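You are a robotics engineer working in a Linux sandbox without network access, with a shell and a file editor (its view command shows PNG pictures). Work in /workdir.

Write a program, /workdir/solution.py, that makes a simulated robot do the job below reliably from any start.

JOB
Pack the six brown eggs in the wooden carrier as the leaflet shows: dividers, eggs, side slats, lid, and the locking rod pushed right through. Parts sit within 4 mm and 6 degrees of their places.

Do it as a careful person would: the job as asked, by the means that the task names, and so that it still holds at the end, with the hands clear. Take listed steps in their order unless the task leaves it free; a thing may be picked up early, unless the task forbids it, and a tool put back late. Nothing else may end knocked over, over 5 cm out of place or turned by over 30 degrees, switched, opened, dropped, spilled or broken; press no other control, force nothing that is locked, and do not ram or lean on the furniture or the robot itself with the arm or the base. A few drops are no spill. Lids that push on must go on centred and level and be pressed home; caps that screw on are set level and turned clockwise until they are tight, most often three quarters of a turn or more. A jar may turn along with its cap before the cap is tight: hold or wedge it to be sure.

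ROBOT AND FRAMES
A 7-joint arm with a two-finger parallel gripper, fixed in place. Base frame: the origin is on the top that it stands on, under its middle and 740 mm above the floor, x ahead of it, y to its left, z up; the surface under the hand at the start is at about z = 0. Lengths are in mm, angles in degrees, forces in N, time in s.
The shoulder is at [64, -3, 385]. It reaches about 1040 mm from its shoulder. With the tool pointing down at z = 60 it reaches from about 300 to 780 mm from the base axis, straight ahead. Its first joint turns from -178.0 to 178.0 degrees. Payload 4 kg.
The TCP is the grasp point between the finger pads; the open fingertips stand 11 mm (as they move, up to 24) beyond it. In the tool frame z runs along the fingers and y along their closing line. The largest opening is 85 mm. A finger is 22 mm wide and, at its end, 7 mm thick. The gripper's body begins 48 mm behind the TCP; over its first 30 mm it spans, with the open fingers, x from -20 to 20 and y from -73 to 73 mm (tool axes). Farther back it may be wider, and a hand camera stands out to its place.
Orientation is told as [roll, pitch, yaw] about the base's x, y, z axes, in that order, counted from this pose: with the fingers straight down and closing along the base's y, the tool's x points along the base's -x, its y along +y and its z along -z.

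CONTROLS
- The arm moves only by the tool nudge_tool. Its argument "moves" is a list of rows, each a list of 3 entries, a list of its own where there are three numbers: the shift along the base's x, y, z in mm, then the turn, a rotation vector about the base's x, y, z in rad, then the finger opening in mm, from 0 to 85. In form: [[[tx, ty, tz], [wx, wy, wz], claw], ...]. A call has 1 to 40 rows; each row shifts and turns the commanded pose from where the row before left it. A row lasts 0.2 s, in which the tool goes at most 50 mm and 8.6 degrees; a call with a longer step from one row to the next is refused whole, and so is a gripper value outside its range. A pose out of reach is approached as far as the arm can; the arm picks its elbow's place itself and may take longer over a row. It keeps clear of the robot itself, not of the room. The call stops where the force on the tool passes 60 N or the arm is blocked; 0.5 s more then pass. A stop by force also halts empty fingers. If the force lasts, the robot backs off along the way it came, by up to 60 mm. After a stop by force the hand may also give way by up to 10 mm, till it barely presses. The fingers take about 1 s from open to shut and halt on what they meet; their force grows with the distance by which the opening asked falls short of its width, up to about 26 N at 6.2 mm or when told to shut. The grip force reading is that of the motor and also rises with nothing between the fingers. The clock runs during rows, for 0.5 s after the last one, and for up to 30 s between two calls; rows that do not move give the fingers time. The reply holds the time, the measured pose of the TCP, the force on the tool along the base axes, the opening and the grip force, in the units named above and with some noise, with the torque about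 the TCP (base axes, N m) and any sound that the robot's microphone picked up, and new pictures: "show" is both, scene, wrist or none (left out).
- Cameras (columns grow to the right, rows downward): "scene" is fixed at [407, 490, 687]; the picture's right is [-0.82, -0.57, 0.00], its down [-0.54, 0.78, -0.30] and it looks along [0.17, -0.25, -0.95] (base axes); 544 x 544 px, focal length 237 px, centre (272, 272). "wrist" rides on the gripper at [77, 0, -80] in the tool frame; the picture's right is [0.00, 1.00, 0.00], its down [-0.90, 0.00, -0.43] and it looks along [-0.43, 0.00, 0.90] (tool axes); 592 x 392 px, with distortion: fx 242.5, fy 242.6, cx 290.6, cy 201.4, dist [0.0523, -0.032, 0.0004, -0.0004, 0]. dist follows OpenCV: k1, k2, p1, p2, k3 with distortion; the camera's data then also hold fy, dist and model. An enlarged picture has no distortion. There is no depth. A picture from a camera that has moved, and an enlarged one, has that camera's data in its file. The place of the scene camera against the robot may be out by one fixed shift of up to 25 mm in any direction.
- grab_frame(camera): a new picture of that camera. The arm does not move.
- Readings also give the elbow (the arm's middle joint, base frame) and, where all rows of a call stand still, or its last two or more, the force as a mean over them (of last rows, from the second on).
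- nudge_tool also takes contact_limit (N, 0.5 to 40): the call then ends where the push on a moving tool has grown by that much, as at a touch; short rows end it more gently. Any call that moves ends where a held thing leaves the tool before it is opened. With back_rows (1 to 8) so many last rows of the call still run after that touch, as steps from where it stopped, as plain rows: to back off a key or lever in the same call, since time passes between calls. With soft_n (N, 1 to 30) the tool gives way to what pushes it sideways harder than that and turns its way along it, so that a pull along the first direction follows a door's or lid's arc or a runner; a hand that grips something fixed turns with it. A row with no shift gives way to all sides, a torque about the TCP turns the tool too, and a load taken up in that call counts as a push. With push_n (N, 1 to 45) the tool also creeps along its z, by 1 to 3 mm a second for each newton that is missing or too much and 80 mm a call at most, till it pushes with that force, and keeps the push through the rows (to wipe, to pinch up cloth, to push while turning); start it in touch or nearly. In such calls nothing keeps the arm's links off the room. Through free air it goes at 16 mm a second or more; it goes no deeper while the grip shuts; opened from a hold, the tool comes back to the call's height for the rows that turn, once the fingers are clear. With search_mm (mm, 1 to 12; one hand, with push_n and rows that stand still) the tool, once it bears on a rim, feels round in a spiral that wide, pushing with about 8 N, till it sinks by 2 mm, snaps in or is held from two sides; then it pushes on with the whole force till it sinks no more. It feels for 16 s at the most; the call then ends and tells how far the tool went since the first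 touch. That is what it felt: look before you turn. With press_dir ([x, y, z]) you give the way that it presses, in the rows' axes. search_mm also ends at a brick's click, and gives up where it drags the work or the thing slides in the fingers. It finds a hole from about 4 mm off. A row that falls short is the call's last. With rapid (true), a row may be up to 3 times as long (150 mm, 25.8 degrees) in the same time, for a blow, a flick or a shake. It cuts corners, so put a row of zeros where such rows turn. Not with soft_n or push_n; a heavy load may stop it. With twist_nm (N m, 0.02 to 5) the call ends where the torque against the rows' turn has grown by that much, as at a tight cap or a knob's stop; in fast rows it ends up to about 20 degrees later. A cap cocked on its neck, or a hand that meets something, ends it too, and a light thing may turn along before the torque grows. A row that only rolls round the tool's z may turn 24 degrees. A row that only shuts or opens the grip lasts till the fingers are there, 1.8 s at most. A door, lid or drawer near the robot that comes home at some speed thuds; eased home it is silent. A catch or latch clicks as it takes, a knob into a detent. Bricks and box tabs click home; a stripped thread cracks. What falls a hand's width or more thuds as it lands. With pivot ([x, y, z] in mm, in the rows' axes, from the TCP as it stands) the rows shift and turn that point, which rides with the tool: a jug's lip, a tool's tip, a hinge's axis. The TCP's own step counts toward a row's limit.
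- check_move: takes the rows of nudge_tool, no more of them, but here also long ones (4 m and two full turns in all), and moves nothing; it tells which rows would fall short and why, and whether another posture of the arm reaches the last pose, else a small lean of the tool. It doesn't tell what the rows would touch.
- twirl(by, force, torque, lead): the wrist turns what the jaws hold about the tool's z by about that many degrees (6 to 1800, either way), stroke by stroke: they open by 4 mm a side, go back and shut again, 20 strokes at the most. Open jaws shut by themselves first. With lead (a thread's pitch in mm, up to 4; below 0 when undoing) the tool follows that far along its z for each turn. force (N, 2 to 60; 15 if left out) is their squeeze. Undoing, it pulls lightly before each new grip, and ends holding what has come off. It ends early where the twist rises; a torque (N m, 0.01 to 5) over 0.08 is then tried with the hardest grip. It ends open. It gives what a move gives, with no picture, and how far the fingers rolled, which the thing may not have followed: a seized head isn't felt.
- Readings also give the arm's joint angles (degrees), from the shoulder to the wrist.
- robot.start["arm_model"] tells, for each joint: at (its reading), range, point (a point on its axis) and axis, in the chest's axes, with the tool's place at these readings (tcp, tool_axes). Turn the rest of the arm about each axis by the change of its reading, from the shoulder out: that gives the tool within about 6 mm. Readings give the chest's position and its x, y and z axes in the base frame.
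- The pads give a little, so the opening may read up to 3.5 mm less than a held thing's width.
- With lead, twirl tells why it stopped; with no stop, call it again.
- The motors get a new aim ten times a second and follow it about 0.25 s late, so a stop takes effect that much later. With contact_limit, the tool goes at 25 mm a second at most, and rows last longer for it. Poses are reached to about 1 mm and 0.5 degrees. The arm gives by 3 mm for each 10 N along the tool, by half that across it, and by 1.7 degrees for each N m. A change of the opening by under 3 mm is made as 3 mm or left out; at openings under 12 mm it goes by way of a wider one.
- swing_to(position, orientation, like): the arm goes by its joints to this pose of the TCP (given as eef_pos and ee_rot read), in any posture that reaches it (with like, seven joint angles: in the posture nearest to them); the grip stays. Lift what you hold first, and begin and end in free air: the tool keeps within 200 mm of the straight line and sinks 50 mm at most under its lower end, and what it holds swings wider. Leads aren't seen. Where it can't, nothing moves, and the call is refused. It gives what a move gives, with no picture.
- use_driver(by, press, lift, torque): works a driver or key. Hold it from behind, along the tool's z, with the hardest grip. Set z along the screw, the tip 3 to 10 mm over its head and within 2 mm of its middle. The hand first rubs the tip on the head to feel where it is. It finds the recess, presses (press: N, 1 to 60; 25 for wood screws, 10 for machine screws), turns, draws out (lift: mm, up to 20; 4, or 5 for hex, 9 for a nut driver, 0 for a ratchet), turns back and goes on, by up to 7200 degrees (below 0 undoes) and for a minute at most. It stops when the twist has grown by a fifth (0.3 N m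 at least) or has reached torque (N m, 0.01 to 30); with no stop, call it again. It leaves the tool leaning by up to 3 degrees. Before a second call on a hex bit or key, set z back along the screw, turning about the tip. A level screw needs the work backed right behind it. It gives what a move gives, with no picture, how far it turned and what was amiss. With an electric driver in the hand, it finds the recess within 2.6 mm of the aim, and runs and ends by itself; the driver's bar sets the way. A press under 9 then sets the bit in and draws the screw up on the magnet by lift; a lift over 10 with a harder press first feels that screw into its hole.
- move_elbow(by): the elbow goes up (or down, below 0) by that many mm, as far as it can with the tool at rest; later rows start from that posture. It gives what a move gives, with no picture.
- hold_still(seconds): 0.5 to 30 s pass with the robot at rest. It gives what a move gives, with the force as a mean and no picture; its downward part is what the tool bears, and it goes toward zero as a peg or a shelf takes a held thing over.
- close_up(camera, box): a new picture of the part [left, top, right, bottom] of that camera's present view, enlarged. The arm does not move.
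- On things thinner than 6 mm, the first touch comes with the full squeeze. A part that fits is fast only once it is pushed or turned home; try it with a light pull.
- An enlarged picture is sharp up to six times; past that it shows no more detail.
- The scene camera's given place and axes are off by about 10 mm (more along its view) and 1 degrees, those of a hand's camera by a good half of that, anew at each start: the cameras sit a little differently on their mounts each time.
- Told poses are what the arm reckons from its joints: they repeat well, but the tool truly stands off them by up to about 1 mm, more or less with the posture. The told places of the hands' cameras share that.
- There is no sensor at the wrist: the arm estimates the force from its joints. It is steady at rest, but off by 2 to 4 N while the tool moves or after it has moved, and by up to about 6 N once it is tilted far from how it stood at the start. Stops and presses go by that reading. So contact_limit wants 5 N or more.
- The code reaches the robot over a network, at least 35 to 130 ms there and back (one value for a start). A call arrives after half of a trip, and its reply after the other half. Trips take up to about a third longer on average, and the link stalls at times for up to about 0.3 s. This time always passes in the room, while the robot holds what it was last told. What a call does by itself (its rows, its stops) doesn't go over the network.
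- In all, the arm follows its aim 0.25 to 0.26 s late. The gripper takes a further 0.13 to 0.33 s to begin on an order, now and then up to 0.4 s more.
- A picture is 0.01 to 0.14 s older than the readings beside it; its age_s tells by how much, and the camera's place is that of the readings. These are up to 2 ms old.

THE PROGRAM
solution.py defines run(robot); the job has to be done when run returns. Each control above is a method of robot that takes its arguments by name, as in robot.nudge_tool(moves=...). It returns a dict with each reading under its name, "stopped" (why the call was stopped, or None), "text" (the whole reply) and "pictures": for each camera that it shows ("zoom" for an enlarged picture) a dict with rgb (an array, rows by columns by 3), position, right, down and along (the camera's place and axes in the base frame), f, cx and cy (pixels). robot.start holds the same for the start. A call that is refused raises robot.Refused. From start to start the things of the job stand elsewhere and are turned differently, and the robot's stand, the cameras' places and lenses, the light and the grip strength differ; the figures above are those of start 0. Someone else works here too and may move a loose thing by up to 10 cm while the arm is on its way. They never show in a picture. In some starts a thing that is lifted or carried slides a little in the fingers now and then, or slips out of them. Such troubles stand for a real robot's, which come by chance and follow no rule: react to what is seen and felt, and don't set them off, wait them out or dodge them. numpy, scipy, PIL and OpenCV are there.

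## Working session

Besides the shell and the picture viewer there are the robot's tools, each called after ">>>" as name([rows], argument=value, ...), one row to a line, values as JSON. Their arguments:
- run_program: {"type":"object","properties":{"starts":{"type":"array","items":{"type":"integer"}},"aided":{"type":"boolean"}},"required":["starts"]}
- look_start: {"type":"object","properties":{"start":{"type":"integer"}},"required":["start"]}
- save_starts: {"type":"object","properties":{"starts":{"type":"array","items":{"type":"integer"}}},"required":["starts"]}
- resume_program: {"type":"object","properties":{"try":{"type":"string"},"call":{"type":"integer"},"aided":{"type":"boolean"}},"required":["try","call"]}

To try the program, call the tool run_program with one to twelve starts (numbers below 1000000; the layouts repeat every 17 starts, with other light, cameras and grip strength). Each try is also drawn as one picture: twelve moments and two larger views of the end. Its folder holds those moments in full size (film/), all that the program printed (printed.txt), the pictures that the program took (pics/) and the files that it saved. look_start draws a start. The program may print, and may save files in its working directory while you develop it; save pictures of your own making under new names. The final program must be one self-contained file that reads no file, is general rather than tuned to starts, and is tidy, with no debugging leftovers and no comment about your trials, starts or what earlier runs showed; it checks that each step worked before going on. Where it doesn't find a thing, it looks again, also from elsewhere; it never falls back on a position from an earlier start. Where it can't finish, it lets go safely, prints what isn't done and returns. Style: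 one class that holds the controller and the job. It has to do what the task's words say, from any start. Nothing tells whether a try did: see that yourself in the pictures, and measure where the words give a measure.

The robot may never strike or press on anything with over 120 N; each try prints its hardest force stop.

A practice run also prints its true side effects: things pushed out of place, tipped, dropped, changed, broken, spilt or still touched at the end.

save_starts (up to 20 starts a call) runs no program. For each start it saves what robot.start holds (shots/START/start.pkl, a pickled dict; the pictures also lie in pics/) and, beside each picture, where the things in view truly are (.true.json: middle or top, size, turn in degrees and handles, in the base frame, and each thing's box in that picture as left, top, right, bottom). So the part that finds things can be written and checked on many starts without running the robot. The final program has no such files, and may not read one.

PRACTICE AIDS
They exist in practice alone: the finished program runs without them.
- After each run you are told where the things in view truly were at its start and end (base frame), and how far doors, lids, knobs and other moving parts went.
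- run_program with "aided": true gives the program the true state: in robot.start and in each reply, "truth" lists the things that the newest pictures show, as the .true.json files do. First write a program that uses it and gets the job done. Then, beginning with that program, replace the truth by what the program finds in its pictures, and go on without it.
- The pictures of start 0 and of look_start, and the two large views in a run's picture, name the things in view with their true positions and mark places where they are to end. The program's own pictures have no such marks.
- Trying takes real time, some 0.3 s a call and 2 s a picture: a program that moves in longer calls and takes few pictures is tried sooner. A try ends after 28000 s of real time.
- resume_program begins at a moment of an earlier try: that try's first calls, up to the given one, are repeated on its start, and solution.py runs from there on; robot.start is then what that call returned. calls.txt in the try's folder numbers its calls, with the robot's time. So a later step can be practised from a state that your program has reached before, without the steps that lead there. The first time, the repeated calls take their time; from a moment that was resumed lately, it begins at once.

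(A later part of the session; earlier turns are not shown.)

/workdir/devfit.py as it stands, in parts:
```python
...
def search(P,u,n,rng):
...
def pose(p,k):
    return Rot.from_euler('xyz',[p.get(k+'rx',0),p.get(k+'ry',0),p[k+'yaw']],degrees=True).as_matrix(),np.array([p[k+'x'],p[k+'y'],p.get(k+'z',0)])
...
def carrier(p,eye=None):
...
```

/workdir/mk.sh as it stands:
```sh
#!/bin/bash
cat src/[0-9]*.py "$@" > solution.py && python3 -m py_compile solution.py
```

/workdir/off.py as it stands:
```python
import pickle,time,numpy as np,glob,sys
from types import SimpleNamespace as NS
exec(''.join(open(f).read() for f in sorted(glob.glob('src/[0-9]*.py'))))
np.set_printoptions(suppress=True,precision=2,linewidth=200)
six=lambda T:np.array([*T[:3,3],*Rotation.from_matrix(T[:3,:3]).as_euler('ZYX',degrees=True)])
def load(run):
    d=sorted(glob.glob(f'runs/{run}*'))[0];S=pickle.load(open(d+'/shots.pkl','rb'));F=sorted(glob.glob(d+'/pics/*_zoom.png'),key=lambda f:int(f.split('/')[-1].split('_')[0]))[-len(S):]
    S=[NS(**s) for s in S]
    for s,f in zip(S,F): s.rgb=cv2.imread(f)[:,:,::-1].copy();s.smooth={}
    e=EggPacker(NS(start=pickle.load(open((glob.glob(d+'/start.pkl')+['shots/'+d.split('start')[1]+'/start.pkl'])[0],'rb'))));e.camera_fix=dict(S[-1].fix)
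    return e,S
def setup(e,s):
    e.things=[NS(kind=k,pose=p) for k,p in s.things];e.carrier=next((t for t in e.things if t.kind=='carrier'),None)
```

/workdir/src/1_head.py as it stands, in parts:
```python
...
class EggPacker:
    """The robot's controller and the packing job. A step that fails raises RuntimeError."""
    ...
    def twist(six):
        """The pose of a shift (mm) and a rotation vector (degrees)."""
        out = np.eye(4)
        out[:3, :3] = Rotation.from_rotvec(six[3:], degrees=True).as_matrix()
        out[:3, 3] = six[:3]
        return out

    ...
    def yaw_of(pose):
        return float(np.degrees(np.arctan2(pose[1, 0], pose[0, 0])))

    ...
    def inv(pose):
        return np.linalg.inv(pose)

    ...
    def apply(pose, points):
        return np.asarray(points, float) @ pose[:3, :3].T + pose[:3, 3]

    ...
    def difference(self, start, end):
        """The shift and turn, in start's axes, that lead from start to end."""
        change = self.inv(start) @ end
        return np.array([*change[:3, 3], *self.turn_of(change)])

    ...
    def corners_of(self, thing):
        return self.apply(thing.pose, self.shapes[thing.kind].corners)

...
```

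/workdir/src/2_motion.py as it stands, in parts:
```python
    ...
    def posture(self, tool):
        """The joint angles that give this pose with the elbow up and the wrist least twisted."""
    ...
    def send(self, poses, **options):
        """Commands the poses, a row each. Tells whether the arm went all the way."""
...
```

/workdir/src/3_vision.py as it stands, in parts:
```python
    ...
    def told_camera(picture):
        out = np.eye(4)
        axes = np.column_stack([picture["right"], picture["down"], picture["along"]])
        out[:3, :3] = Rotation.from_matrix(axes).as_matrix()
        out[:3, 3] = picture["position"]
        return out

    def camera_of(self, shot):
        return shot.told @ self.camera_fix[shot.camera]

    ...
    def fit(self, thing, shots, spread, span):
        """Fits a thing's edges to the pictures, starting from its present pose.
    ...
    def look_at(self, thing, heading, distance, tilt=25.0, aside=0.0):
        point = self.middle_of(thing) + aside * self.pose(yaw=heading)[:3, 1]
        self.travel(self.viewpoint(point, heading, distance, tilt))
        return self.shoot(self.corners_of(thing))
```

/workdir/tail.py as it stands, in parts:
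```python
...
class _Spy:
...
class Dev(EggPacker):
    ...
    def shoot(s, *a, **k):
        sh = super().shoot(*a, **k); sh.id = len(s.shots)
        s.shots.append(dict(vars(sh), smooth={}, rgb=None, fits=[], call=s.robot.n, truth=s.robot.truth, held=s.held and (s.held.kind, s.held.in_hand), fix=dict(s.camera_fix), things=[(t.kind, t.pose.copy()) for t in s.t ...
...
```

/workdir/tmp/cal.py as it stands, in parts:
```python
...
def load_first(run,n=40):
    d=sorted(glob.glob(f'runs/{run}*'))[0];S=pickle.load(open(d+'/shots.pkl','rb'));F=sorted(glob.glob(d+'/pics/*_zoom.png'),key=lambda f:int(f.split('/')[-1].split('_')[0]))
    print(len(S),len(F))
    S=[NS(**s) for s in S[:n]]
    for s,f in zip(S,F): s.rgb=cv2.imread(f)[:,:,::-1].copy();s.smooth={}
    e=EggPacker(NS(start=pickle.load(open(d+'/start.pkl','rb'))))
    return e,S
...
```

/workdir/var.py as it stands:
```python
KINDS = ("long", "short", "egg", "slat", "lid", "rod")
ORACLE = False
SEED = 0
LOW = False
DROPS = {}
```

```bash
cd /workdir; cp var.py tmp/var_plain.py; cat >> var.py <<'EOF'
KINDS = ()
_sc = Dev.study_carrier
def _study(s):
    _sc(s); yaw = s.yaw_of(s.carrier.pose)
    for turn, d, t in [(-90, 250, 20), (-60, 250, 0), (-30, 250, 10), (0, 250, 0), (30, 250, 20), (-120, 200, 10), (-160, 260, -5), (0, 350, 10)]:
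        s.look_at(s.carrier, yaw + turn, d, t); s.send([s.command] * 3); s.shoot(s.corners_of(s.carrier)); s.shoot()
    raise RuntimeError("end")
Dev.study_carrier = _study
_ga = _Spy.__getattr__
def _ga2(s, name):
    f = _ga(s, name)
    def g(**k):
        r = f(**k)
        if name == "close_up": ZOOM.append(({a: b for a, b in r["pictures"]["zoom"].items() if a != "rgb"}, k, {a: b for a, b in r.items() if a not in ("pictures", "truth")})); _pk.dump(ZOOM, open("zoom.pkl", "wb"))
        return r
    return g
ZOOM = []
_Spy.__getattr__ = _ga2
EOF
./mk.sh tail.py var.py
```

```text
(no output)
```

>>> run_program(starts=[120,121], aided=true)

```text
start 120: the program ran to its end; ended at 195 s after 115 calls; force stops 0; side effects: none; picture: runs/035_start120/film.png
truly, at the start (base frame, mm): egg carrier middle [451.0, 47.0, 64.0], turned 51.0 degrees; long divider middle [326.0, -171.0, 24.0], turned 49.0 degrees; short divider middle [387.0, -223.0, 24.0], turned 49.0 degrees; side slat middle [296.0, -145.0, 26.0], turned 49.0 degrees; short divider middle [356.0, -197.0, 24.0], turned 49.0 degrees; side slat middle [265.0, -119.0, 26.0], turned 49.0 degrees; brown egg middle [648.0, 183.0, 37.0], turned 32.0 degrees; brown egg middle [712.0, 222.0, 37.0], turned 32.0 degrees; brown egg middle [776.0, 261.0, 37.0], turned 32.0 degrees; brown egg middle [687.0, 119.0, 37.0], turned 32.0 degrees; brown egg middle [751.0, 158.0, 37.0], turned 32.0 degrees; brown egg middle [815.0, 197.0, 37.0], turned 32.0 degrees; carrier lid middle [628.0, 348.0, 15.0], turned 45.0 degrees; locking rod middle [252.0, 22.0, 28.0], turned -48.0 degrees; carrier leaflet middle [300.0, 288.0, 133.0], turned 46.0 degrees; rod rest middle [251.0, 21.0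, 15.0], turned 42.0 degrees
truly, at the end (base frame, mm): egg carrier middle [451.0, 47.0, 64.0], turned 51.0 degrees; long divider middle [326.0, -171.0, 24.0], turned 49.0 degrees; short divider middle [387.0, -223.0, 24.0], turned 49.0 degrees; side slat middle [296.0, -145.0, 26.0], turned 49.0 degrees; short divider middle [356.0, -197.0, 24.0], turned 49.0 degrees; side slat middle [265.0, -119.0, 26.0], turned 49.0 degrees; brown egg middle [648.0, 183.0, 37.0], turned 32.0 degrees; brown egg middle [712.0, 222.0, 37.0], turned 32.0 degrees; brown egg middle [776.0, 261.0, 37.0], turned 32.0 degrees; brown egg middle [687.0, 119.0, 37.0], turned 32.0 degrees; brown egg middle [751.0, 158.0, 37.0], turned 32.0 degrees; brown egg middle [815.0, 197.0, 37.0], turned 32.0 degrees; carrier lid middle [628.0, 348.0, 15.0], turned 45.0 degrees; locking rod middle [252.0, 22.0, 28.0], turned -48.0 degrees; carrier leaflet middle [300.0, 288.0, 133.0], turned 46.0 degrees; rod rest middle [251.0, 21.0, 15.0], turned 42.0 degrees

start 121: the program ran to its end; ended at 195 s after 116 calls; force stops 0; side effects: none; picture: runs/035_start121/film.png
truly, at the start (base frame, mm): egg carrier middle [503.0, 100.0, 64.0], turned 40.0 degrees; long divider middle [360.0, -98.0, 24.0], turned 71.0 degrees; short divider middle [436.0, -124.0, 24.0], turned 71.0 degrees; side slat middle [322.0, -85.0, 26.0], turned 71.0 degrees; short divider middle [398.0, -111.0, 24.0], turned 71.0 degrees; side slat middle [284.0, -72.0, 26.0], turned 71.0 degrees; brown egg middle [679.0, 211.0, 37.0], turned 42.0 degrees; brown egg middle [735.0, 261.0, 37.0], turned 42.0 degrees; brown egg middle [791.0, 311.0, 37.0], turned 42.0 degrees; brown egg middle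 [729.0, 155.0, 37.0], turned 42.0 degrees; brown egg middle [785.0, 205.0, 37.0], turned 42.0 degrees; brown egg middle [841.0, 255.0, 37.0], turned 42.0 degrees; carrier lid middle [603.0, 317.0, 15.0], turned 44.0 degrees; locking rod middle [208.0, 0.0, 28.0], turned -42.0 degrees; carrier leaflet middle [307.0, 294.0, 133.0], turned 45.0 degrees; slotted board middle [360.0, -98.0, 9.0], turned 71.0 degrees
truly, at the end (base frame, mm): egg carrier middle [503.0, 100.0, 64.0], turned 40.0 degrees; long divider middle [360.0, -98.0, 24.0], turned 71.0 degrees; short divider middle [436.0, -124.0, 24.0], turned 71.0 degrees; side slat middle [322.0, -85.0, 26.0], turned 71.0 degrees; short divider middle [398.0, -111.0, 24.0], turned 71.0 degrees; side slat middle [284.0, -72.0, 26.0], turned 71.0 degrees; brown egg middle [679.0, 211.0, 37.0], turned 42.0 degrees; brown egg middle [735.0, 261.0, 37.0], turned 42.0 degrees; brown egg middle [791.0, 311.0, 37.0], turned 42.0 degrees; brown egg middle [729.0, 155.0, 37.0], turned 42.0 degrees; brown egg middle [785.0, 205.0, 37.0], turned 42.0 degrees; brown egg middle [841.0, 255.0, 37.0], turned 42.0 degrees; carrier lid middle [603.0, 317.0, 15.0], turned 44.0 degrees; locking rod middle [208.0, 0.0, 28.0], turned -42.0 degrees; carrier leaflet middle [307.0, 294.0, 133.0], turned 45.0 degrees; slotted board middle [360.0, -98.0, 9.0], turned 71.0 degrees
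```

```bash
cd /workdir; cat > tmp/cal4.py <<'EOF'
import sys; sys.path.insert(0,'tmp')
from cal import *
for run in sys.argv[1:]:
    e,S=load_first(run,99); Z=pickle.load(open(glob.glob(f'runs/{run}*')[0]+'/zoom.pkl','rb'))
    v=e.views['wrist']; print({k:x for k,x in v.items() if k not in('rgb',)})
    e.camera_fix=dict(S[-1].fix); setup(e,S[-1]); print(six(e.camera_fix['wrist']),six(e.carrier.pose))
    for t in e.things: t.seat=None
    for s,z in zip(S,Z):
        if s.camera!='wrist' or not any(k=='carrier' for k,p in s.things): continue
        p,sup=e.fit(e.carrier,[s],(4,4,4,.3,.3,1),5)
        print(s.id,e.difference(e.carrier.pose,p),round(sup,2),'zoomtold',e.difference(s.told,e.told_camera(z[0])),e.posture(s.tool).round().astype(int))
    print(Z[-1])
EOF
python3 tmp/cal4.py 035_start120 035_start121
```

```text
43 43
{'position': array([346.1,  90.9, 403.7]), 'right': array([-0.,  1.,  0.]), 'down': array([0.9 , 0.  , 0.44]), 'along': array([ 0.44,  0.  , -0.9 ]), 'f': 242.5, 'cx': 290.6, 'cy': 201.4, 'fy': 242.6, 'dist': array([ 0.05, -0.03,  0.  , -0.  ,  0.  ]), 'model': 'radial', 'age_s': 0.035}
[-3.31  0.15 -4.12  0.32  0.4  -0.45] [452.61  42.88   0.    50.9    0.     0.  ]
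10 [ 4.14 -1.22 -0.83 -0.54  0.04  0.32] 0.72 zoomtold [ 0.23 -1.56 -0.67 -0.   -0.12 -0.02] [  7  19   0 105   0  50   0]
11 [ 2.05 -0.62 -1.41 -0.34 -0.25  0.15] 0.75 zoomtold [-0.93 -1.06 -0.55 -0.04 -0.06 -0.03] [ -2  27   0 110  -7  44 -77]
12 [ 3.55  1.11 -0.72 -0.   -0.13  0.34] 0.82 zoomtold [-0.52 -1.62 -0.57 -0.03 -0.21 -0.08] [ 28  33   0 104  23  39 -84]
13 [ 3.72  0.94 -0.5  -0.02 -0.06  0.25] 0.84 zoomtold [-0.27 -1.66 -0.68 -0.1  -0.13 -0.05] [  5  15   0 140  38  17 -79]
14 [ 4.24  0.72 -0.96 -0.39 -0.33  0.32] 0.76 zoomtold [ 0.52 -0.73 -0.38  0.05 -0.13 -0.02] [  9  26   0 111   0  44  88]
15 [ 1.39 -0.92 -0.79 -0.64  0.18  0.11] 0.88 zoomtold [ 0.67 -1.25 -0.4   0.02 -0.17 -0.06] [ -8  29   0 127 -40  21  96]
18 [-0.43 -0.45 -1.38 -0.53  0.42 -0.03] 0.88 zoomtold [ 0.57 -0.9  -0.28  0.07 -0.19 -0.06] [-19  22   0 132 -57  28 122]
19 [ 3.12  2.18 -0.77  0.11 -0.05  0.28] 0.84 zoomtold [-0.67 -1.91 -0.38 -0.05 -0.18 -0.08] [  26   21    0  128   41   28 -101]
20 [ 3.29  2.19 -0.8   0.13 -0.11  0.36] 0.84 zoomtold [-0.73 -1.92 -0.48 -0.07 -0.17 -0.01] [  26   21    0  129   41   28 -101]
21 [ 3.14  2.28 -0.56  0.08 -0.07  0.35] 0.83 zoomtold [-0.73 -1.92 -0.48 -0.07 -0.17 -0.01] [  26   21    0  129   41   28 -101]
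22 [ 3.25 -0.93 -1.23 -0.58  0.12  0.34] 0.75 zoomtold [ 0.01 -1.7  -0.77 -0.05 -0.13 -0.06] [  6  27   0 110   0  43 -15]
23 [ 3.2  -0.84 -1.23 -0.54  0.11  0.35] 0.75 zoomtold [-0.09 -1.69 -0.77 -0.03 -0.13 -0.05] [  6  27   0 110   0  43 -15]
24 [ 3.13 -1.   -0.84 -0.48  0.12  0.37] 0.74 zoomtold [-0.09 -1.69 -0.77 -0.03 -0.12 -0.05] [  6  27   0 110   0  43 -15]
25 [ 3.05 -1.1  -0.17 -0.47  0.05  0.22] 0.81 zoomtold [ 0.47 -1.59 -0.57  0.02 -0.22 -0.05] [  3  20   0 124  -7  26  23]
26 [ 3.36 -0.94 -0.14 -0.43  0.01  0.26] 0.8 zoomtold [ 0.34 -1.62 -0.48 -0.02 -0.15  0.01] [  3  21   0 124  -7  26  24]
27 [ 3.27 -1.1   0.06 -0.43  0.04  0.28] 0.82 zoomtold [ 0.34 -1.62 -0.48 -0.02 -0.15  0.01] [  3  21   0 124  -7  26  24]
28 [ 4.29 -0.05 -0.84 -0.57 -0.15  0.34] 0.91 zoomtold [ 0.47 -0.97 -0.54  0.04 -0.13 -0.04] [  8  27   0 110   0  43  43]
29 [ 4.17 -0.04 -0.85 -0.54 -0.2   0.31] 0.82 zoomtold [ 0.47 -0.87 -0.71  0.08 -0.12 -0.05] [  8  27   0 110   0  43  43]
30 [ 3.93 -0.2  -0.73 -0.54 -0.05  0.31] 0.87 zoomtold [ 0.47 -0.87 -0.71  0.08 -0.12 -0.05] [  8  27   0 110   0  43  43]
31 [ 1.73 -0.77 -1.23 -0.73  0.08  0.09] 0.85 zoomtold [ 0.76 -0.75 -0.46  0.1  -0.19 -0.03] [-15  28   0 116 -30  43 119]
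32 [ 1.77 -0.72 -1.27 -0.72  0.08  0.06] 0.85 zoomtold [ 0.66 -0.74 -0.46  0.08 -0.19 -0.05] [-15  28   0 116 -30  43 119]
33 [ 1.75 -0.67 -1.14 -0.64  0.05  0.06] 0.84 zoomtold [ 0.66 -0.74 -0.46  0.08 -0.19 -0.05] [-15  28   0 116 -30  43 119]
34 [ 3.05  0.66 -0.48  0.03 -0.14  0.37] 0.84 zoomtold [-0.5  -1.43 -0.31 -0.04 -0.19 -0.  ] [  17   32    0  117   19   32 -103]
35 [ 3.12  0.5  -0.35  0.01 -0.13  0.39] 0.84 zoomtold [-0.64 -1.45 -0.22 -0.04 -0.11  0.03] [  17   32    0  117   19   32 -103]
36 [ 3.1   0.5  -0.29 -0.01 -0.13  0.38] 0.84 zoomtold [-0.64 -1.45 -0.22 -0.04 -0.11  0.03] [  17   32    0  117   19   32 -103]
37 [ 1.23 -0.26 -0.78 -0.07 -0.03  0.24] 0.83 zoomtold [-0.9  -1.12 -0.35 -0.1  -0.08 -0.06] [  -2   24    0  115   -8   40 -101]
38 [ 1.4  -0.24 -0.79 -0.08 -0.09  0.27] 0.83 zoomtold [-0.85 -1.04 -0.42 -0.07 -0.1  -0.01] [  -2   24    0  115   -8   40 -101]
39 [ 1.27 -0.12 -0.45 -0.07  0.01  0.28] 0.8 zoomtold [-0.85 -1.04 -0.42 -0.07 -0.1  -0.01] [  -2   24    0  115   -8   40 -101]
40 [ 4.35 -1.19 -0.49 -0.6  -0.09  0.21] 0.79 zoomtold [ 0.84 -1.02 -0.32  0.07 -0.18 -0.04] [  1  14   0 110 -10  51  56]
41 [ 4.36 -1.18 -0.49 -0.58 -0.1   0.21] 0.78 zoomtold [ 0.76 -0.96 -0.31  0.07 -0.18 -0.04] [  1  14   0 110 -10  51  56]
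42 [ 4.18 -1.32  0.4  -0.46  0.    0.15] 0.75 zoomtold [ 0.76 -0.96 -0.31  0.07 -0.18 -0.04] [  1  14   0 110 -10  51  56]
({'position': array([495.1,  94.9, 408.5]), 'right': array([ 0.78, -0.63, -0.  ]), 'down': array([-0.61, -0.75,  0.27]), 'along': array([-0.17, -0.21, -0.96]), 'f': 221.1, 'cx': 282.2, 'cy': 206.0, 'age_s': 0.024}, {'camera': 'wrist', 'box': [0, 0, 592, 392]}, {'stopped': None, 'text': '0.91 times; it has an f, cx and cy of its own', '0.91 times; it has an f, cx and cy of its own': ''})
43 43
{'position': array([370.9, 132.4, 412.3]), 'right': array([-0.,  1.,  0.]), 'down': array([0.9 , 0.  , 0.43]), 'along': array([ 0.43,  0.  , -0.9 ]), 'f': 242.5, 'cx': 290.6, 'cy': 201.4, 'fy': 242.6, 'dist': array([ 0.05, -0.03,  0.  , -0.  ,  0.  ]), 'model': 'radial', 'age_s': 0.05}
[-5.26  3.75 -5.32 -0.61  0.52  0.24] [502.49  99.57   0.    40.17   0.     0.  ]
10 [ 0.57 -0.6   0.29 -0.09  0.07  0.01] 0.74 zoomtold [ 1.23 -0.07  0.32 -0.01 -0.14 -0.02] [ 13  25   0  96   2  54 -19]
11 [ 0.99 -0.11 -0.11 -0.09 -0.24 -0.15] 0.78 zoomtold [ 0.66 -0.9  -0.3  -0.03 -0.08 -0.03] [  5  30   0 103  -7  46 -96]
12 [ 0.23 -0.28 -0.26  0.    0.08 -0.08] 0.81 zoomtold [ 1.04 -0.47 -0.01 -0.05 -0.18 -0.13] [ 29  43   0  84  19  52 -91]
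13 [ 0.5  -0.63 -0.31  0.    0.11 -0.  ] 0.83 zoomtold [ 1.39 -0.21  0.13 -0.03 -0.15 -0.01] [ 21  20   0 130  32  28 -99]
14 [0.51 0.01 0.16 0.17 0.03 0.06] 0.74 zoomtold [ 0.42  0.45  0.55  0.06 -0.03  0.02] [14 32  0 99  0 49 70]
15 [ 0.29 -0.32  0.04  0.03  0.08  0.01] 0.9 zoomtold [ 0.76  0.54  0.17  0.04 -0.11 -0.02] [  4  31   0 122 -31  16  64]
18 [ 0.03  0.01  0.04  0.03 -0.02  0.  ] 0.85 zoomtold [ 1.06  0.4  -0.15  0.1  -0.12  0.04] [ -3  23   0 131 -68  18 107]
19 [ 0.8  -0.13 -0.15  0.13 -0.02 -0.02] 0.83 zoomtold [ 1.17 -0.41 -0.1   0.01 -0.07 -0.06] [  31   30    0  112   32   40 -106]
20 [ 0.81 -0.09 -0.17  0.1  -0.04 -0.05] 0.84 zoomtold [ 1.16 -0.55 -0.12  0.   -0.06 -0.07] [  31   30    0  112   32   40 -106]
21 [ 0.58 -0.01 -0.19  0.08  0.05 -0.04] 0.83 zoomtold [ 1.16 -0.55 -0.12  0.   -0.06 -0.08] [  31   30    0  112   32   40 -106]
22 [ 0.6  -0.59  0.11 -0.02  0.06  0.02] 0.75 zoomtold [ 1.01  0.09  0.45  0.06 -0.1  -0.02] [ 12  33   0  99   0  48 -32]
23 [ 0.26 -0.67  0.17 -0.06  0.12  0.03] 0.75 zoomtold [ 1.15  0.09  0.45  0.08 -0.18 -0.05] [ 12  33   0  99   0  48 -32]
24 [ 0.11 -0.79  0.34 -0.09  0.17  0.03] 0.74 zoomtold [ 1.15  0.09  0.45  0.08 -0.18 -0.05] [ 12  33   0  99   0  48 -32]
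25 [ 0.44 -0.55  0.25  0.01  0.08 -0.07] 0.81 zoomtold [ 1.14  0.39  0.36  0.02 -0.12 -0.1 ] [ 13  26   0 114   1  30  -3]
26 [ 0.42 -0.51  0.12  0.02  0.08 -0.01] 0.81 zoomtold [ 1.18  0.39  0.24  0.06 -0.14 -0.06] [ 13  26   0 114   1  30  -3]
27 [ 0.34 -0.62  0.4  -0.    0.07 -0.01] 0.8 zoomtold [ 1.18  0.39  0.24  0.06 -0.14 -0.06] [ 13  26   0 114   1  30  -3]
28 [ 0.82 -0.47  0.1   0.   -0.    0.03] 0.91 zoomtold [ 0.65  0.47  0.41  0.04 -0.09 -0.03] [13 33  0 98  0 48 27]
29 [ 0.7  -0.43  0.04  0.02  0.02  0.06] 0.89 zoomtold [ 0.65  0.51  0.32  0.05 -0.08 -0.  ] [13 33  0 98  0 48 27]
30 [ 0.73 -0.52  0.31  0.01 -0.    0.07] 0.87 zoomtold [ 0.65  0.51  0.32  0.05 -0.08 -0.  ] [13 33  0 98  0 48 27]
31 [ 0.07 -0.39 -0.04 -0.02  0.08  0.03] 0.86 zoomtold [ 0.68  0.46  0.2   0.11 -0.07  0.01] [ -6  29   0 114 -34  37 103]
32 [ 0.09 -0.32  0.08 -0.01  0.07  0.05] 0.85 zoomtold [ 0.77  0.43  0.2   0.1  -0.08  0.01] [ -6  29   0 114 -34  37 103]
33 [ 0.04 -0.46  0.14 -0.01  0.09  0.04] 0.84 zoomtold [ 0.77  0.43  0.2   0.1  -0.08  0.01] [ -6  29   0 114 -34  37 103]
34 [ 0.67 -0.63  0.12  0.04 -0.03 -0.05] 0.88 zoomtold [ 1.03 -0.65  0.29 -0.05 -0.11 -0.07] [  22   38    0  102   15   43 -113]
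35 [ 0.68 -0.6   0.11  0.04 -0.05 -0.04] 0.87 zoomtold [ 0.95 -0.76  0.26 -0.05 -0.11 -0.07] [  22   38    0  102   15   43 -113]
36 [ 0.57 -0.6   0.15  0.05  0.01 -0.03] 0.87 zoomtold [ 0.95 -0.76  0.26 -0.05 -0.11 -0.07] [  22   38    0  102   15   43 -113]
37 [ 0.49 -1.12  0.31 -0.06  0.06 -0.05] 0.82 zoomtold [ 0.7  -0.69 -0.24 -0.05  0.02 -0.04] [   7   27    0  108   -6   41 -122]
38 [ 0.33 -0.87  0.16 -0.02  0.1   0.01] 0.82 zoomtold [ 0.91 -0.91 -0.08 -0.08 -0.09 -0.  ] [   7   28    0  108   -6   42 -122]
39 [ 0.31 -0.63  0.36  0.09  0.2   0.02] 0.79 zoomtold [ 0.86 -0.93 -0.21 -0.08 -0.09  0.  ] [   7   28    0  108   -6   42 -122]
40 [ 0.49 -0.19  0.57  0.08  0.05 -0.02] 0.77 zoomtold [ 0.7   0.63  0.31  0.12 -0.06 -0.06] [ 10  20   0 101  -6  51  34]
41 [ 0.54 -0.23  0.43  0.04 -0.02 -0.03] 0.78 zoomtold [ 0.76  0.56  0.29  0.1  -0.08 -0.04] [ 10  20   0 101  -6  51  34]
42 [ 0.2  -0.68  0.65 -0.08  0.14 -0.06] 0.72 zoomtold [ 0.76  0.56  0.29  0.1  -0.08 -0.04] [ 10  20   0 101  -6  51  34]
({'position': array([553.2, 142.2, 408.3]), 'right': array([ 0.65, -0.76,  0.  ]), 'down': array([-0.74, -0.62,  0.27]), 'along': array([-0.2 , -0.17, -0.96]), 'f': 221.1, 'cx': 282.2, 'cy': 206.0, 'age_s': 0.047}, {'camera': 'wrist', 'box': [0, 0, 592, 392]}, {'stopped': None, 'text': '0.91 times; it has an f, cx and cy of its own', '0.91 times; it has an f, cx and cy of its own': ''})
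```

```bash
cd /workdir; cat > tmp/cal5.py <<'EOF'
import sys,re; sys.path.insert(0,'tmp')
from cal import *
def axes(start,q):
    m=start['arm_model']; T=np.eye(4); out=[]
    for a,p,ax,v in zip(m['at'],m['point'],m['axis'],q):
        p=np.array(p)+start['chest position']; ax=np.array(ax,float)
        out.append((EggPacker.apply(T,p),T[:3,:3]@ax))
        T=T@EggPacker.twist([*p,*(ax*(v-a))])@EggPacker.pose(-p)
    return out
for run in sys.argv[1:]:
    e,S=load_first(run,99); d=glob.glob(f'runs/{run}*')[0]
    print({k:v for k,v in e.robot.start.items() if k in('chest position','chest axes')})
    Q={int(l.split()[0][1:]):eval(re.search(r' q(\[[^\]]*\])',l).group(1)) for l in open(d+'/printed.txt') if l.startswith(' #')}
    e.camera_fix=dict(S[-1].fix); setup(e,S[-1])
    for t in e.things: t.seat=None
    D=[]
    for s in S:
        if s.camera!='wrist' or s.id<10 or (s.id>18 and s.id%3!=2): continue
        p,sup=e.fit(e.carrier,[s],(4,4,4,.3,.3,1),5)
        c=e.carrier.pose; e.carrier.pose=p; p,sup=e.fit(e.carrier,[s],(4,4,4,2,2,2),2); e.carrier.pose=c
        q=Q[max(k for k in Q if k<=s.call)]
        D.append((s,e.inv(e.camera_of(s))@p,axes(e.robot.start,q),q))
    W=np.array([.3,.3,.4,.07,.07,.05])
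    def res(v,show=False):
        out=[v/fr]
        for s,rel,ax,q in D:
            T=np.eye(4)
            for (p,a),dq,sg in zip(ax,v[12:19],v[19:26]): T=T@e.twist([*p,*(a*dq)])@e.pose(-p)
            r=e.difference(e.carrier.pose@e.twist(v[6:12]),T@s.told@e.twist(v[:6])@rel); out.append(r/W)
            if show: print('  ',s.id,r,q)
        return np.concatenate(out)
    for j in (1e-4,0.5):
        fr=np.array([8,8,8,1,1,1,20,20,.3,.03,.03,5]+[j]*7+[1]*7)
        o=least_squares(res,np.zeros(26)); print(run,j,round(o.cost,1),'mount',o.x[:6],'car',six(e.carrier.pose@e.twist(o.x[6:12])),'dq',o.x[12:19]); res(o.x,j>.1)
    pickle.dump((D,e.carrier.pose),open(f'tmp/D{run}.pkl','wb'))
EOF
python3 tmp/cal5.py 035_start120 035_start121
```

```text
43 43
{'chest position': [0.0, 0.1, 384.7], 'chest axes': [[1.0, 0.0, 0.0], [0.0, 1.0, 0.0], [0.0, 0.0, 1.0]]}
035_start120 0.0001 441.4 mount [-2.31  0.1  -2.02 -0.32  0.19  0.25] car [454.69  45.26  -2.67  51.15  -0.13  -0.27] dq [-0.  0. -0.  0.  0.  0.  0.]
035_start120 0.5 38.4 mount [-2.6   2.1  -4.84 -0.34  0.25  0.01] car [451.16  47.1   -0.02  51.54   0.02  -0.02] dq [-0.03  0.17 -0.3  -0.19  0.1   0.49 -0.19]
   10 [ 0.18 -0.18  0.08 -0.16  0.06  0.06] [6, 19, 0, 105, 0, 50, 0]
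   11 [ 0.31  0.05 -0.32 -0.2  -0.25 -0.15] [0, 26, 2, 109, -8, 44, -75]
   12 [-0.21  0.13 -0.17  0.05 -0.01 -0.03] [29, 33, 2, 104, 20, 38, -82]
   13 [-0.03 -0.19 -0.31  0.02  0.07 -0.07] [5, 14, 1, 140, 36, 16, -77]
   14 [-0.04 -0.02 -0.03  0.08  0.02  0.02] [8, 25, 0, 110, 0, 43, 87]
   15 [ 0.1  -0.08 -0.    0.06  0.01 -0.  ] [-12, 29, -6, 127, -32, 18, 89]
   18 [-0.01  0.2   0.05  0.03  0.07 -0.02] [-21, 22, -2, 132, -55, 27, 121]
   20 [-0.22 -0.12 -0.15  0.   -0.01  0.  ] [26, 21, 1, 128, 40, 27, -99]
   23 [-0.08 -0.02 -0.22 -0.17  0.1   0.05] [5, 27, 0, 109, 0, 42, -14]
   26 [-0.02  0.12  0.24  0.09  0.01  0.06] [2, 20, 0, 123, -6, 26, 22]
   29 [ 0.07  0.04  0.15  0.01 -0.04 -0.01] [6, 27, -1, 110, 1, 42, 42]
   32 [-0.13 -0.16 -0.03 -0.05  0.01 -0.01] [-16, 27, -1, 115, -28, 42, 118]
   35 [0.32 0.05 0.19 0.07 0.02 0.06] [19, 31, 3, 117, 15, 31, -99]
   38 [-0.24  0.09  0.19  0.07  0.08 -0.  ] [0, 23, 3, 115, -9, 40, -99]
   41 [0.   0.08 0.3  0.   0.01 0.03] [-1, 13, -3, 109, -8, 50, 54]
43 43
{'chest position': [0.1, 0.1, 384.9], 'chest axes': [[1.0, 0.0, 0.0], [0.0, 1.0, 0.0], [0.0, 0.0, 1.0]]}
035_start121 0.0001 44.0 mount [-5.19  3.7  -5.08  0.25  0.53 -0.6 ] car [503.1   99.51  -0.18  40.16   0.03   0.  ] dq [ 0. -0.  0. -0. -0. -0.  0.]
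035_start121 0.5 43.2 mount [-5.17  3.6  -4.83  0.25  0.53 -0.59] car [503.16  99.31  -0.08  40.13   0.01  -0.01] dq [ 0.   -0.07  0.03  0.03 -0.01  0.    0.02]
   10 [ 0.04 -0.25  0.23 -0.11  0.05  0.02] [13, 25, 0, 95, 1, 54, -18]
   11 [ 0.56  0.5  -0.21 -0.11 -0.28 -0.14] [7, 30, 2, 103, -8, 46, -94]
   12 [-0.32  0.08 -0.23 -0.01  0.06 -0.07] [29, 42, 1, 84, 17, 51, -90]
   13 [-0.1  -0.3  -0.41 -0.    0.08  0.  ] [21, 20, 2, 130, 30, 27, -97]
   14 [ 0.12  0.32  0.09  0.16 -0.    0.08] [15, 31, 1, 98, 0, 49, 70]
   15 [-0.1  -0.04 -0.03 -0.    0.06  0.01] [1, 31, -3, 122, -25, 15, 59]
   18 [-0.23  0.31 -0.05  0.01 -0.06  0.01] [-3, 22, 0, 131, -67, 17, 106]
   20 [ 0.23  0.2  -0.2   0.1  -0.08 -0.04] [33, 29, 2, 111, 30, 39, -104]
   23 [-0.33 -0.25  0.09 -0.09  0.12  0.04] [12, 33, 0, 98, 0, 48, -31]
   26 [-0.08 -0.22  0.03 -0.01  0.07 -0.01] [11, 25, -1, 114, 2, 30, -4]
   29 [ 0.21 -0.12 -0.02 -0.01 -0.01  0.07] [13, 33, 0, 98, 0, 48, 26]
   32 [-0.19  0.07 -0.01 -0.03  0.05  0.05] [-6, 28, -1, 113, -32, 36, 102]
   35 [ 0.11 -0.15  0.11  0.04 -0.04 -0.03] [23, 38, 2, 101, 12, 42, -111]
   38 [-0.09 -0.26  0.11 -0.01  0.1   0.02] [8, 27, 2, 107, -7, 41, -120]
   41 [ 0.18  0.09  0.36  0.03 -0.07 -0.02] [7, 19, -2, 101, -5, 50, 33]
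```

```bash
cd /workdir; cp -r src tmp/src_v3pre; cat ed.py; grep -n "self.command =\|self.command=\|self.tool =\|\.told\b" src/*.py; cat src/4_find.py
```

```text
def sub(f,*pairs):
    s=open(f).read()
    for a,b in zip(pairs[::2],pairs[1::2]):
        assert s.count(a)==1,(s.count(a),a)
        s=s.replace(a,b)
    open(f,'w').write(s)

import re
def method(f,name,new):
    s=open(f).read();m=re.search(r'    def '+name+r'\(.*?(?=\n    def |\n    @static|\n    # ---|\n\ndef |\Z)',s,re.S)
    open(f,'w').write(s[:m.start()]+(new.strip('\n')+'\n'+s[m.end():] if new else s[m.end()+1:]))
src/1_head.py:83:        self.command = self.tool.copy()
src/2_motion.py:19:        self.tool = self.told_pose(reply["eef_pos"], reply["ee_rot"])
src/2_motion.py:77:                self.command = self.pose(shift) @ self.turned(self.command, np.degrees(turn), self.command[:3, 3])
src/2_motion.py:80:                self.command = self.tool.copy()
src/2_motion.py:119:        self.command = self.tool.copy() if self.stopped else self.told_pose(position, angles)
src/3_vision.py:12:        return shot.told @ self.camera_fix[shot.camera]
src/3_vision.py:230:            self.camera_fix["scene"] = self.inv(shot.told) @ self.carrier.pose @ self.inv(pose) @ self.camera_of(shot)
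    # ----------------------------------------------------------------- finding

    def colour_map(self, kind, colours):
        """How well each pixel has the colour of that kind: green, red, or else yellower or far paler than the table."""
        red, green, blue = np.moveaxis(colours, -1, 0)
        if kind == "knob":
            return np.clip(10 * (red - 2 * green + blue) / (red + 40) - 2.5, 0, 1)
        paint, pale = np.clip(self.greenness(colours)[..., 0] / 15, 0, 1), np.clip((green - 190) / 30, 0, 1)
        # Strong light bleaches green paint to white, but wood to yellow.
        if kind in GREEN + DIVIDERS:
            paint = np.maximum(paint, pale * (green > red - 4) * (red < blue + 52))
        if kind in GREEN:
            return paint
        yellow = (green - blue) / (green + blue + 40)
        return (1 - paint) * np.clip((yellow - np.clip(np.percentile(yellow, 40), 0.07, 0.13)) / 0.05 - 0.4, pale, 1)

    def sample(self, shot, image, points):
        """The image's values where the shot shows these points."""
        pixels = np.rint(self.project(shot, points)[0])
        columns, rows = np.clip(pixels, 0, np.array(image.shape[::-1]) - 1).astype(int).T
        return image[rows, columns]

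    def edge_mask(self, shot, things, width):
        """Which pixels lie within width (mm) of an edge of these things."""
        mask = np.zeros(shot.rgb.shape[:2], np.uint8)
        for thing in things:
            edges = self.visible_edges(thing, thing.pose, shot)
            strokes = edges[:, None, :3] + [[-1], [1]] * edges[:, None, 3:]
            pixels, depths = self.project(shot, self.apply(thing.pose, strokes))
            for ends, depth in zip(np.rint(pixels).astype(int).tolist(), depths[:, 0]):
                cv2.line(mask, *ends, 1, int(2 * width * shot.f / depth) + 1)
        return mask > 0

    def edge_maps(self, kind, shot, reach):
        """For twelve directions, how clear an edge of no known thing lies near each pixel; then, what is red."""
        colours = cv2.GaussianBlur(shot.rgb.astype(np.float32), (0, 0), 0.9)
        tones = self.green_tones(colours) if kind in GREEN else 160 * np.log(colours + 40)
        down, right = np.gradient(tones, axis=(0, 1))
        steep = np.sqrt((down ** 2 + right ** 2).sum(2)) + 1e-6
        worth = steep / (steep + 8) * (0.3 + 0.7 * maximum_filter(self.colour_map(kind, colours), 5))
        worth[self.edge_mask(shot, self.things, 2)] = 0
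        facing = [np.linalg.norm(np.cos(angle) * down - np.sin(angle) * right, axis=2) / steep
                  for angle in np.arange(12) * np.pi / 12]
        maps = np.array([cv2.blur(maximum_filter(worth * each ** 24, 2 * reach + 1), (3, 3)) for each in facing])
        maps = np.array([*(maps - 0.5 * maps.mean(0)), self.colour_map("knob", colours)], np.float32)
        return np.pad(maps, ((0, 0), (1, 1), (1, 1)), constant_values=0.15)

    def match(self, kind, shot, maps, pose, shifts):
        """How well the outline lies on edges when the pose is moved by each of the shifts."""
        camera = self.camera_of(shot)
        edges = self.outline(kind, (self.inv(pose) @ camera)[:3, 3], 240)
        edges = edges[np.linspace(0, len(edges) - 1, 90).astype(int)]
        points = self.apply(pose, edges[:, :3])
        along = self.project(shot, points + edges[:, 3:] @ pose[:3, :3].T)[0] - self.project(shot, points)[0]
        layer = np.rint(np.arctan2(along[:, 1], along[:, 0]) * 12 / np.pi).astype(int) % 12
        if kind == "rod":
            points[::6], layer[::6] = self.apply(pose, KNOB), 12
        x, y, z = (self.apply(self.inv(camera), points).T[:, None].astype(np.float32)
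                   + (shifts @ camera[:3, :3]).T[:, :, None].astype(np.float32))
        zoom = float(shot.f) / np.maximum(z, 1)
        columns = np.clip(x * zoom + float(shot.centre[0] + 1.5), 0, maps.shape[2] - 1).astype(np.int32)
        rows = np.clip(y * zoom + float(shot.centre[1] + 1.5), 0, maps.shape[1] - 1).astype(np.int32)
        # Edges of a rare direction, such as a plate's ends, count for more.
        weight = np.bincount(layer)[layer] ** -0.3
        return maps.take((layer * maps.shape[1] + rows) * maps.shape[2] + columns) @ weight / weight.sum()

    def search(self, kind, shot, rests, around, radius, yaws=None):
        """The likeliest poses of a kind within radius of a point, as (score, pose), the best first."""
        maps = self.edge_maps(kind, shot, int(2.5 * shot.f / self.project(shot, around)[1] + 0.8))
        middle, size = self.shapes[kind].middle, np.array(shot.rgb.shape[1::-1])
        shifts = np.mgrid[-48:50:4, -48:50:4, 0:1].reshape(3, -1).T
        steps = np.arange(50 - radius, radius, 100)
        if yaws is None:
            yaws = np.arange(0, 360 if kind == "rod" else 180, 20 if kind == "egg" else 3)
        found = []
        for (height, pitch, roll), x, y in product(rests, around[0] + steps, around[1] + steps):
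            columns, rows = np.clip(self.project(shot, shifts + (x, y, height))[0] + 1, 0, size + 1).astype(int).T
            if maps[:, rows, columns].max() < 0.35:
                continue
            best = []
            for yaw in yaws[:1] if kind == "egg" and not pitch else yaws:
                pose = self.pose((x, y, height), yaw, pitch, roll) @ self.pose(-middle)
                scores = self.match(kind, shot, maps, pose, shifts)
                for _ in range(4 if kind == "egg" else 2):
                    peak = shifts[scores.argmax()]
                    best.append((scores.max(), self.pose(peak) @ pose))
                    scores[np.abs(shifts - peak).max(1) < 25] = 0
            found += self.distinct(kind, best, 4)
        return self.distinct(kind, found, 12)

    def distinct(self, kind, found, count):
        """The best of these (score, pose), leaving out those that lie as a better one does."""
        kept = []
        for score, pose in sorted(found, key=lambda each: -each[0]):
            middle = (*self.shapes[kind].middle, 1)
            if all(np.linalg.norm((pose - other) @ middle) > 25 or pose[:3, 2] @ other[:3, 2] < 0.8
                   for _, other in kept):
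                kept.append((score, pose))
                if len(kept) == count:
                    break
        return kept

    def view_of(self, point, radius, distance, tilt, turn=0.0, aside=0.0):
        """A picture of all that lies within radius of a point."""
        frame = self.pose(point, self.bearing_of(point) + turn)
        self.travel(self.viewpoint(self.apply(frame, (0, aside, 0)), self.yaw_of(frame), distance, tilt, SEARCH_Z))
        return self.shoot(self.circle(point, radius, 2)[:, :3])

    def survey(self, turn):
        """Pictures of the whole table from high above, each with the point at its middle."""
        tiles = []
        for radius, bearings in ((690, (35, 10, -15, -40)), (460, (-55, -20, 15)), (240, (5, -50))):
            for bearing in bearings:
                point = self.apply(self.pose((*self.shoulder[:2], 20), bearing + turn / 2), (radius + 2 * turn, 0, 0))
                tiles.append((self.view_of(point, 175, 480, 10, turn), point))
        return tiles

    def polish(self, kind, pose, shots, maps, fallen):
        """Tries the poses that look much alike in the first picture against them all."""
        ray = self.apply(pose, self.shapes[kind].middle) - self.camera_of(shots[0])[:3, 3] if fallen else np.eye(3)[2]
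        grid = np.mgrid[-6:7:3, -6:7:3, -24:25:4] if fallen else np.mgrid[-24:25:3, -24:25:3, 0:1]
        shifts = grid.reshape(3, -1).T @ np.array([(1, 0, 0), (0, 1, 0), ray / ray[2]])
        rounds = [product(range(-36, 37, 9), range(-40, 41, 20), [0]), product((0, -4, 4), (0, -8, 8), (0, -2, 2))]
        for turns in rounds if fallen else [product([0], [0], (0, -1.5, 1.5, -3, 3))]:
            axes = np.array([np.cross(ray, pose[:3, 0]), pose[:3, 0], ray])
            axes /= np.linalg.norm(axes, axis=1)[:, None]
            best = []
            for turn in turns:
                trial = self.turned(pose, turn @ axes, self.apply(pose, self.shapes[kind].middle))
                scores = sum(self.match(kind, shot, each, trial, shifts) for shot, each in zip(shots, maps))
                best.append((scores.max(), self.pose(shifts[scores.argmax()]) @ trial))
            pose = max(best, key=lambda each: each[0])[1]
        return pose

    def inspect(self, kind, point, rests):
        """Looks closely at a place, and notes the things of that kind that the pictures bear out."""
        if not self.held:
            self.grip(OPEN)
        # Views from several sides agree only once the camera has been calibrated on the carrier.
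        sides = [(30, 0), (10, -110), (10, 110)] if self.carrier else [(30, 0)]
        shots = [self.view_of(point, 135, 340, tilt, 0, aside) for tilt, aside in sides]
        maps, fallen = [self.edge_maps(kind, shot, 3) for shot in shots], len(rests) > 1
        found = self.search(kind, shots[0], rests if self.carrier else SEEMING_RESTS, point, 150)
        poses = [self.polish(kind, pose, shots, maps, fallen) for _, pose in found]
        spread = (5, 5, 0.5, 0.05, 0.05, 3) if self.carrier else (8, 8, 10, 1, 1, 3)
        if fallen:
            poses += [self.upended(kind, pose) for pose in poses
                      if kind in DIVIDERS or (kind == "egg" and pose[2, 2] < 0.6)]
            if kind == "rod":
                poses += [self.carrier.pose @ self.rod_seat(*each) for each in product(range(-17, 112, 8), (-9, 0.7))]
            spread = (4, 4, 4, 25, 25, 0.01) if kind == "egg" else (4, 4, 4, 10, 4, 4)
        self.note([(kind, pose) for pose in poses], shots, spread)
        for holder in self.loose(kind) if kind in PLACES else ():
            guesses = [(part, holder.pose @ self.pose(place))
                       for part, place in product(HOLDERS, PLACES[kind]) if HOLDERS[part] == kind]
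            self.note(guesses, shots, (10, 1, 0.3, 10, 0.05, 1) if kind == "rack" else (2, 2, 1, 8, 8, 0.01), 0.72)

    def upended(self, kind, pose):
        return pose @ self.pose(2 * self.shapes[kind].middle, 0, 180)

    def evidence(self, thing, shots):
        """How well the pictures bear out a thing, from 0 to 1: by an outline of its own, and by its colour inside."""
        body = self.apply(thing.pose, self.shapes[thing.kind].body)
        if self.carrier and not self.threaded(thing) and min(body[:, 2].min(), self.gap(body, thing)) < -1.5:
            return 0.0
        if thing.kind == "rod":
            body = self.apply(thing.pose, KNOB)
        found, inside, expected = [], [], 0
        for shot in shots:
            edges = self.outline(thing.kind, (self.inv(thing.pose) @ self.camera_of(shot))[:3, 3], rim=True)
            expected += len(edges)
            points = self.apply(thing.pose, edges[:, :3])
            others = self.edge_mask(shot, [other for other in self.things if other is not thing], 1.3)
            edges = edges[self.unhidden(shot, points, thing) & ~self.sample(shot, others, points)]
            if len(edges):
                scan = self.scan_edges(thing.kind, edges, thing.pose, shot, 1.5)
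                offset, weight, fall = self.nearest_edges(scan)
                in_place = np.abs(offset - self.bloom * fall) < 0.6 + 0.5 * scan.scale
                found += list(in_place * np.minimum(weight / 0.6, 1))
            colours = cv2.GaussianBlur(shot.rgb.astype(np.float32), (0, 0), 0.9)
            worth = self.colour_map("knob" if thing.kind == "rod" else thing.kind, colours)
            if thing.kind in (*DIVIDERS, "egg"):
                rough = maximum_filter(np.hypot(*np.gradient(np.log(colours.sum(2) + 120))), 5) > 0.06
                worth = worth * (~rough | self.edge_mask(shot, [thing], 4))
            inside += list(self.sample(shot, worth, body[self.unhidden(shot, body, thing)]))
        return sum(found) / max(len(found), 0.35 * expected) * sum(inside) / (len(inside) + 1)

    def note(self, guesses, shots, spread, doubt=1.0):
        """Fits each guess (kind, pose) to the pictures, and adds the best ones to the known things.

        The evidence that they need is scaled by the doubt, which is less for the places of a holder.
        """
        found = []
        for kind, pose in guesses:
            thing = self.thing(kind, pose)
            for span in (1.3 * max(spread[:3]), 3):
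                thing.pose = self.fit(thing, shots, spread, span)[0]
            # In a close match the longer thing wins (a short divider also fits a long one), then the upright one.
            bonus = self.shapes[kind].high[0] / 100 + 0.05 * thing.pose[2, 2]
            found.append((self.evidence(thing, shots) * (1 + bonus), thing))
        for _, thing in sorted(found, key=lambda each: -each[0]):
            if self.missing(thing.kind) and self.evidence(thing, shots) > doubt * LEAST_EVIDENCE[thing.kind]:
                self.things.append(thing)

    def loose(self, kind):
        return [thing for thing in self.things if thing.kind == kind and thing.seat is None]

    def missing(self, kind):
        return sum(thing.kind == kind for thing in self.things) < COUNTS[kind]

    def forget(self, things):
        self.things = [thing for thing in self.things if all(thing is not other for other in things)]

    def follow_leads(self, kind, tiles, rests):
        """Inspects the places that look most like that kind in these pictures, until none of it is missing."""
        if self.missing(kind):
            found = [each for shot, point in tiles for each in self.search(kind, shot, rests, point, 300)]
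            visited = [self.middle_of(thing) for thing in self.loose(kind)]
            for _, pose in self.distinct(kind, found, COUNTS[kind] + 3):
                point = self.apply(pose, self.shapes[kind].middle)
                if self.missing(kind) and all(np.linalg.norm(point - other) > 30 for other in visited):
                    self.inspect(kind, point, rests)
                    visited += [point] + [self.middle_of(thing) for thing in self.loose(kind)]

    def find(self, kind, last_seen=()):
        """The unpacked thing of a kind to take next: one that lies in the carrier, else the nearest upright one.

        What is missing is sought where it was last seen, then all over the table.
        """
        rests = RESTS[kind] if last_seen else RESTS[kind][:1]
        for index, point in enumerate(last_seen):
            if self.missing(kind) and all(np.linalg.norm(point - other) > 30 for other in last_seen[:index]):
                self.inspect(kind, point, rests)
        for turn in (0, 30, -30):
            if not self.missing(kind) or turn and self.loose(kind) and not last_seen:
                break
            if turn or last_seen or not self.tiles:
                self.tiles = self.survey(turn)
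            if kind in HOLDERS:
                self.follow_leads(HOLDERS[kind], self.tiles, RESTS[HOLDERS[kind]])
            self.follow_leads(kind, self.tiles, RESTS[kind] if turn else rests)
        if not self.loose(kind):
            raise RuntimeError(f"no {NAMES[kind]} was found")
        return min(self.loose(kind), key=lambda thing: (not self.in_carrier(thing), self.lean_of(thing.pose) > 20,
                                                        np.linalg.norm(thing.pose[:2, 3] - self.shoulder[:2])))

    def in_carrier(self, thing):
        if self.carrier is None:
            return False
        return (np.abs(self.apply(self.inv(self.carrier.pose), self.middle_of(thing))[:2]) < (95, 70)).all()
```

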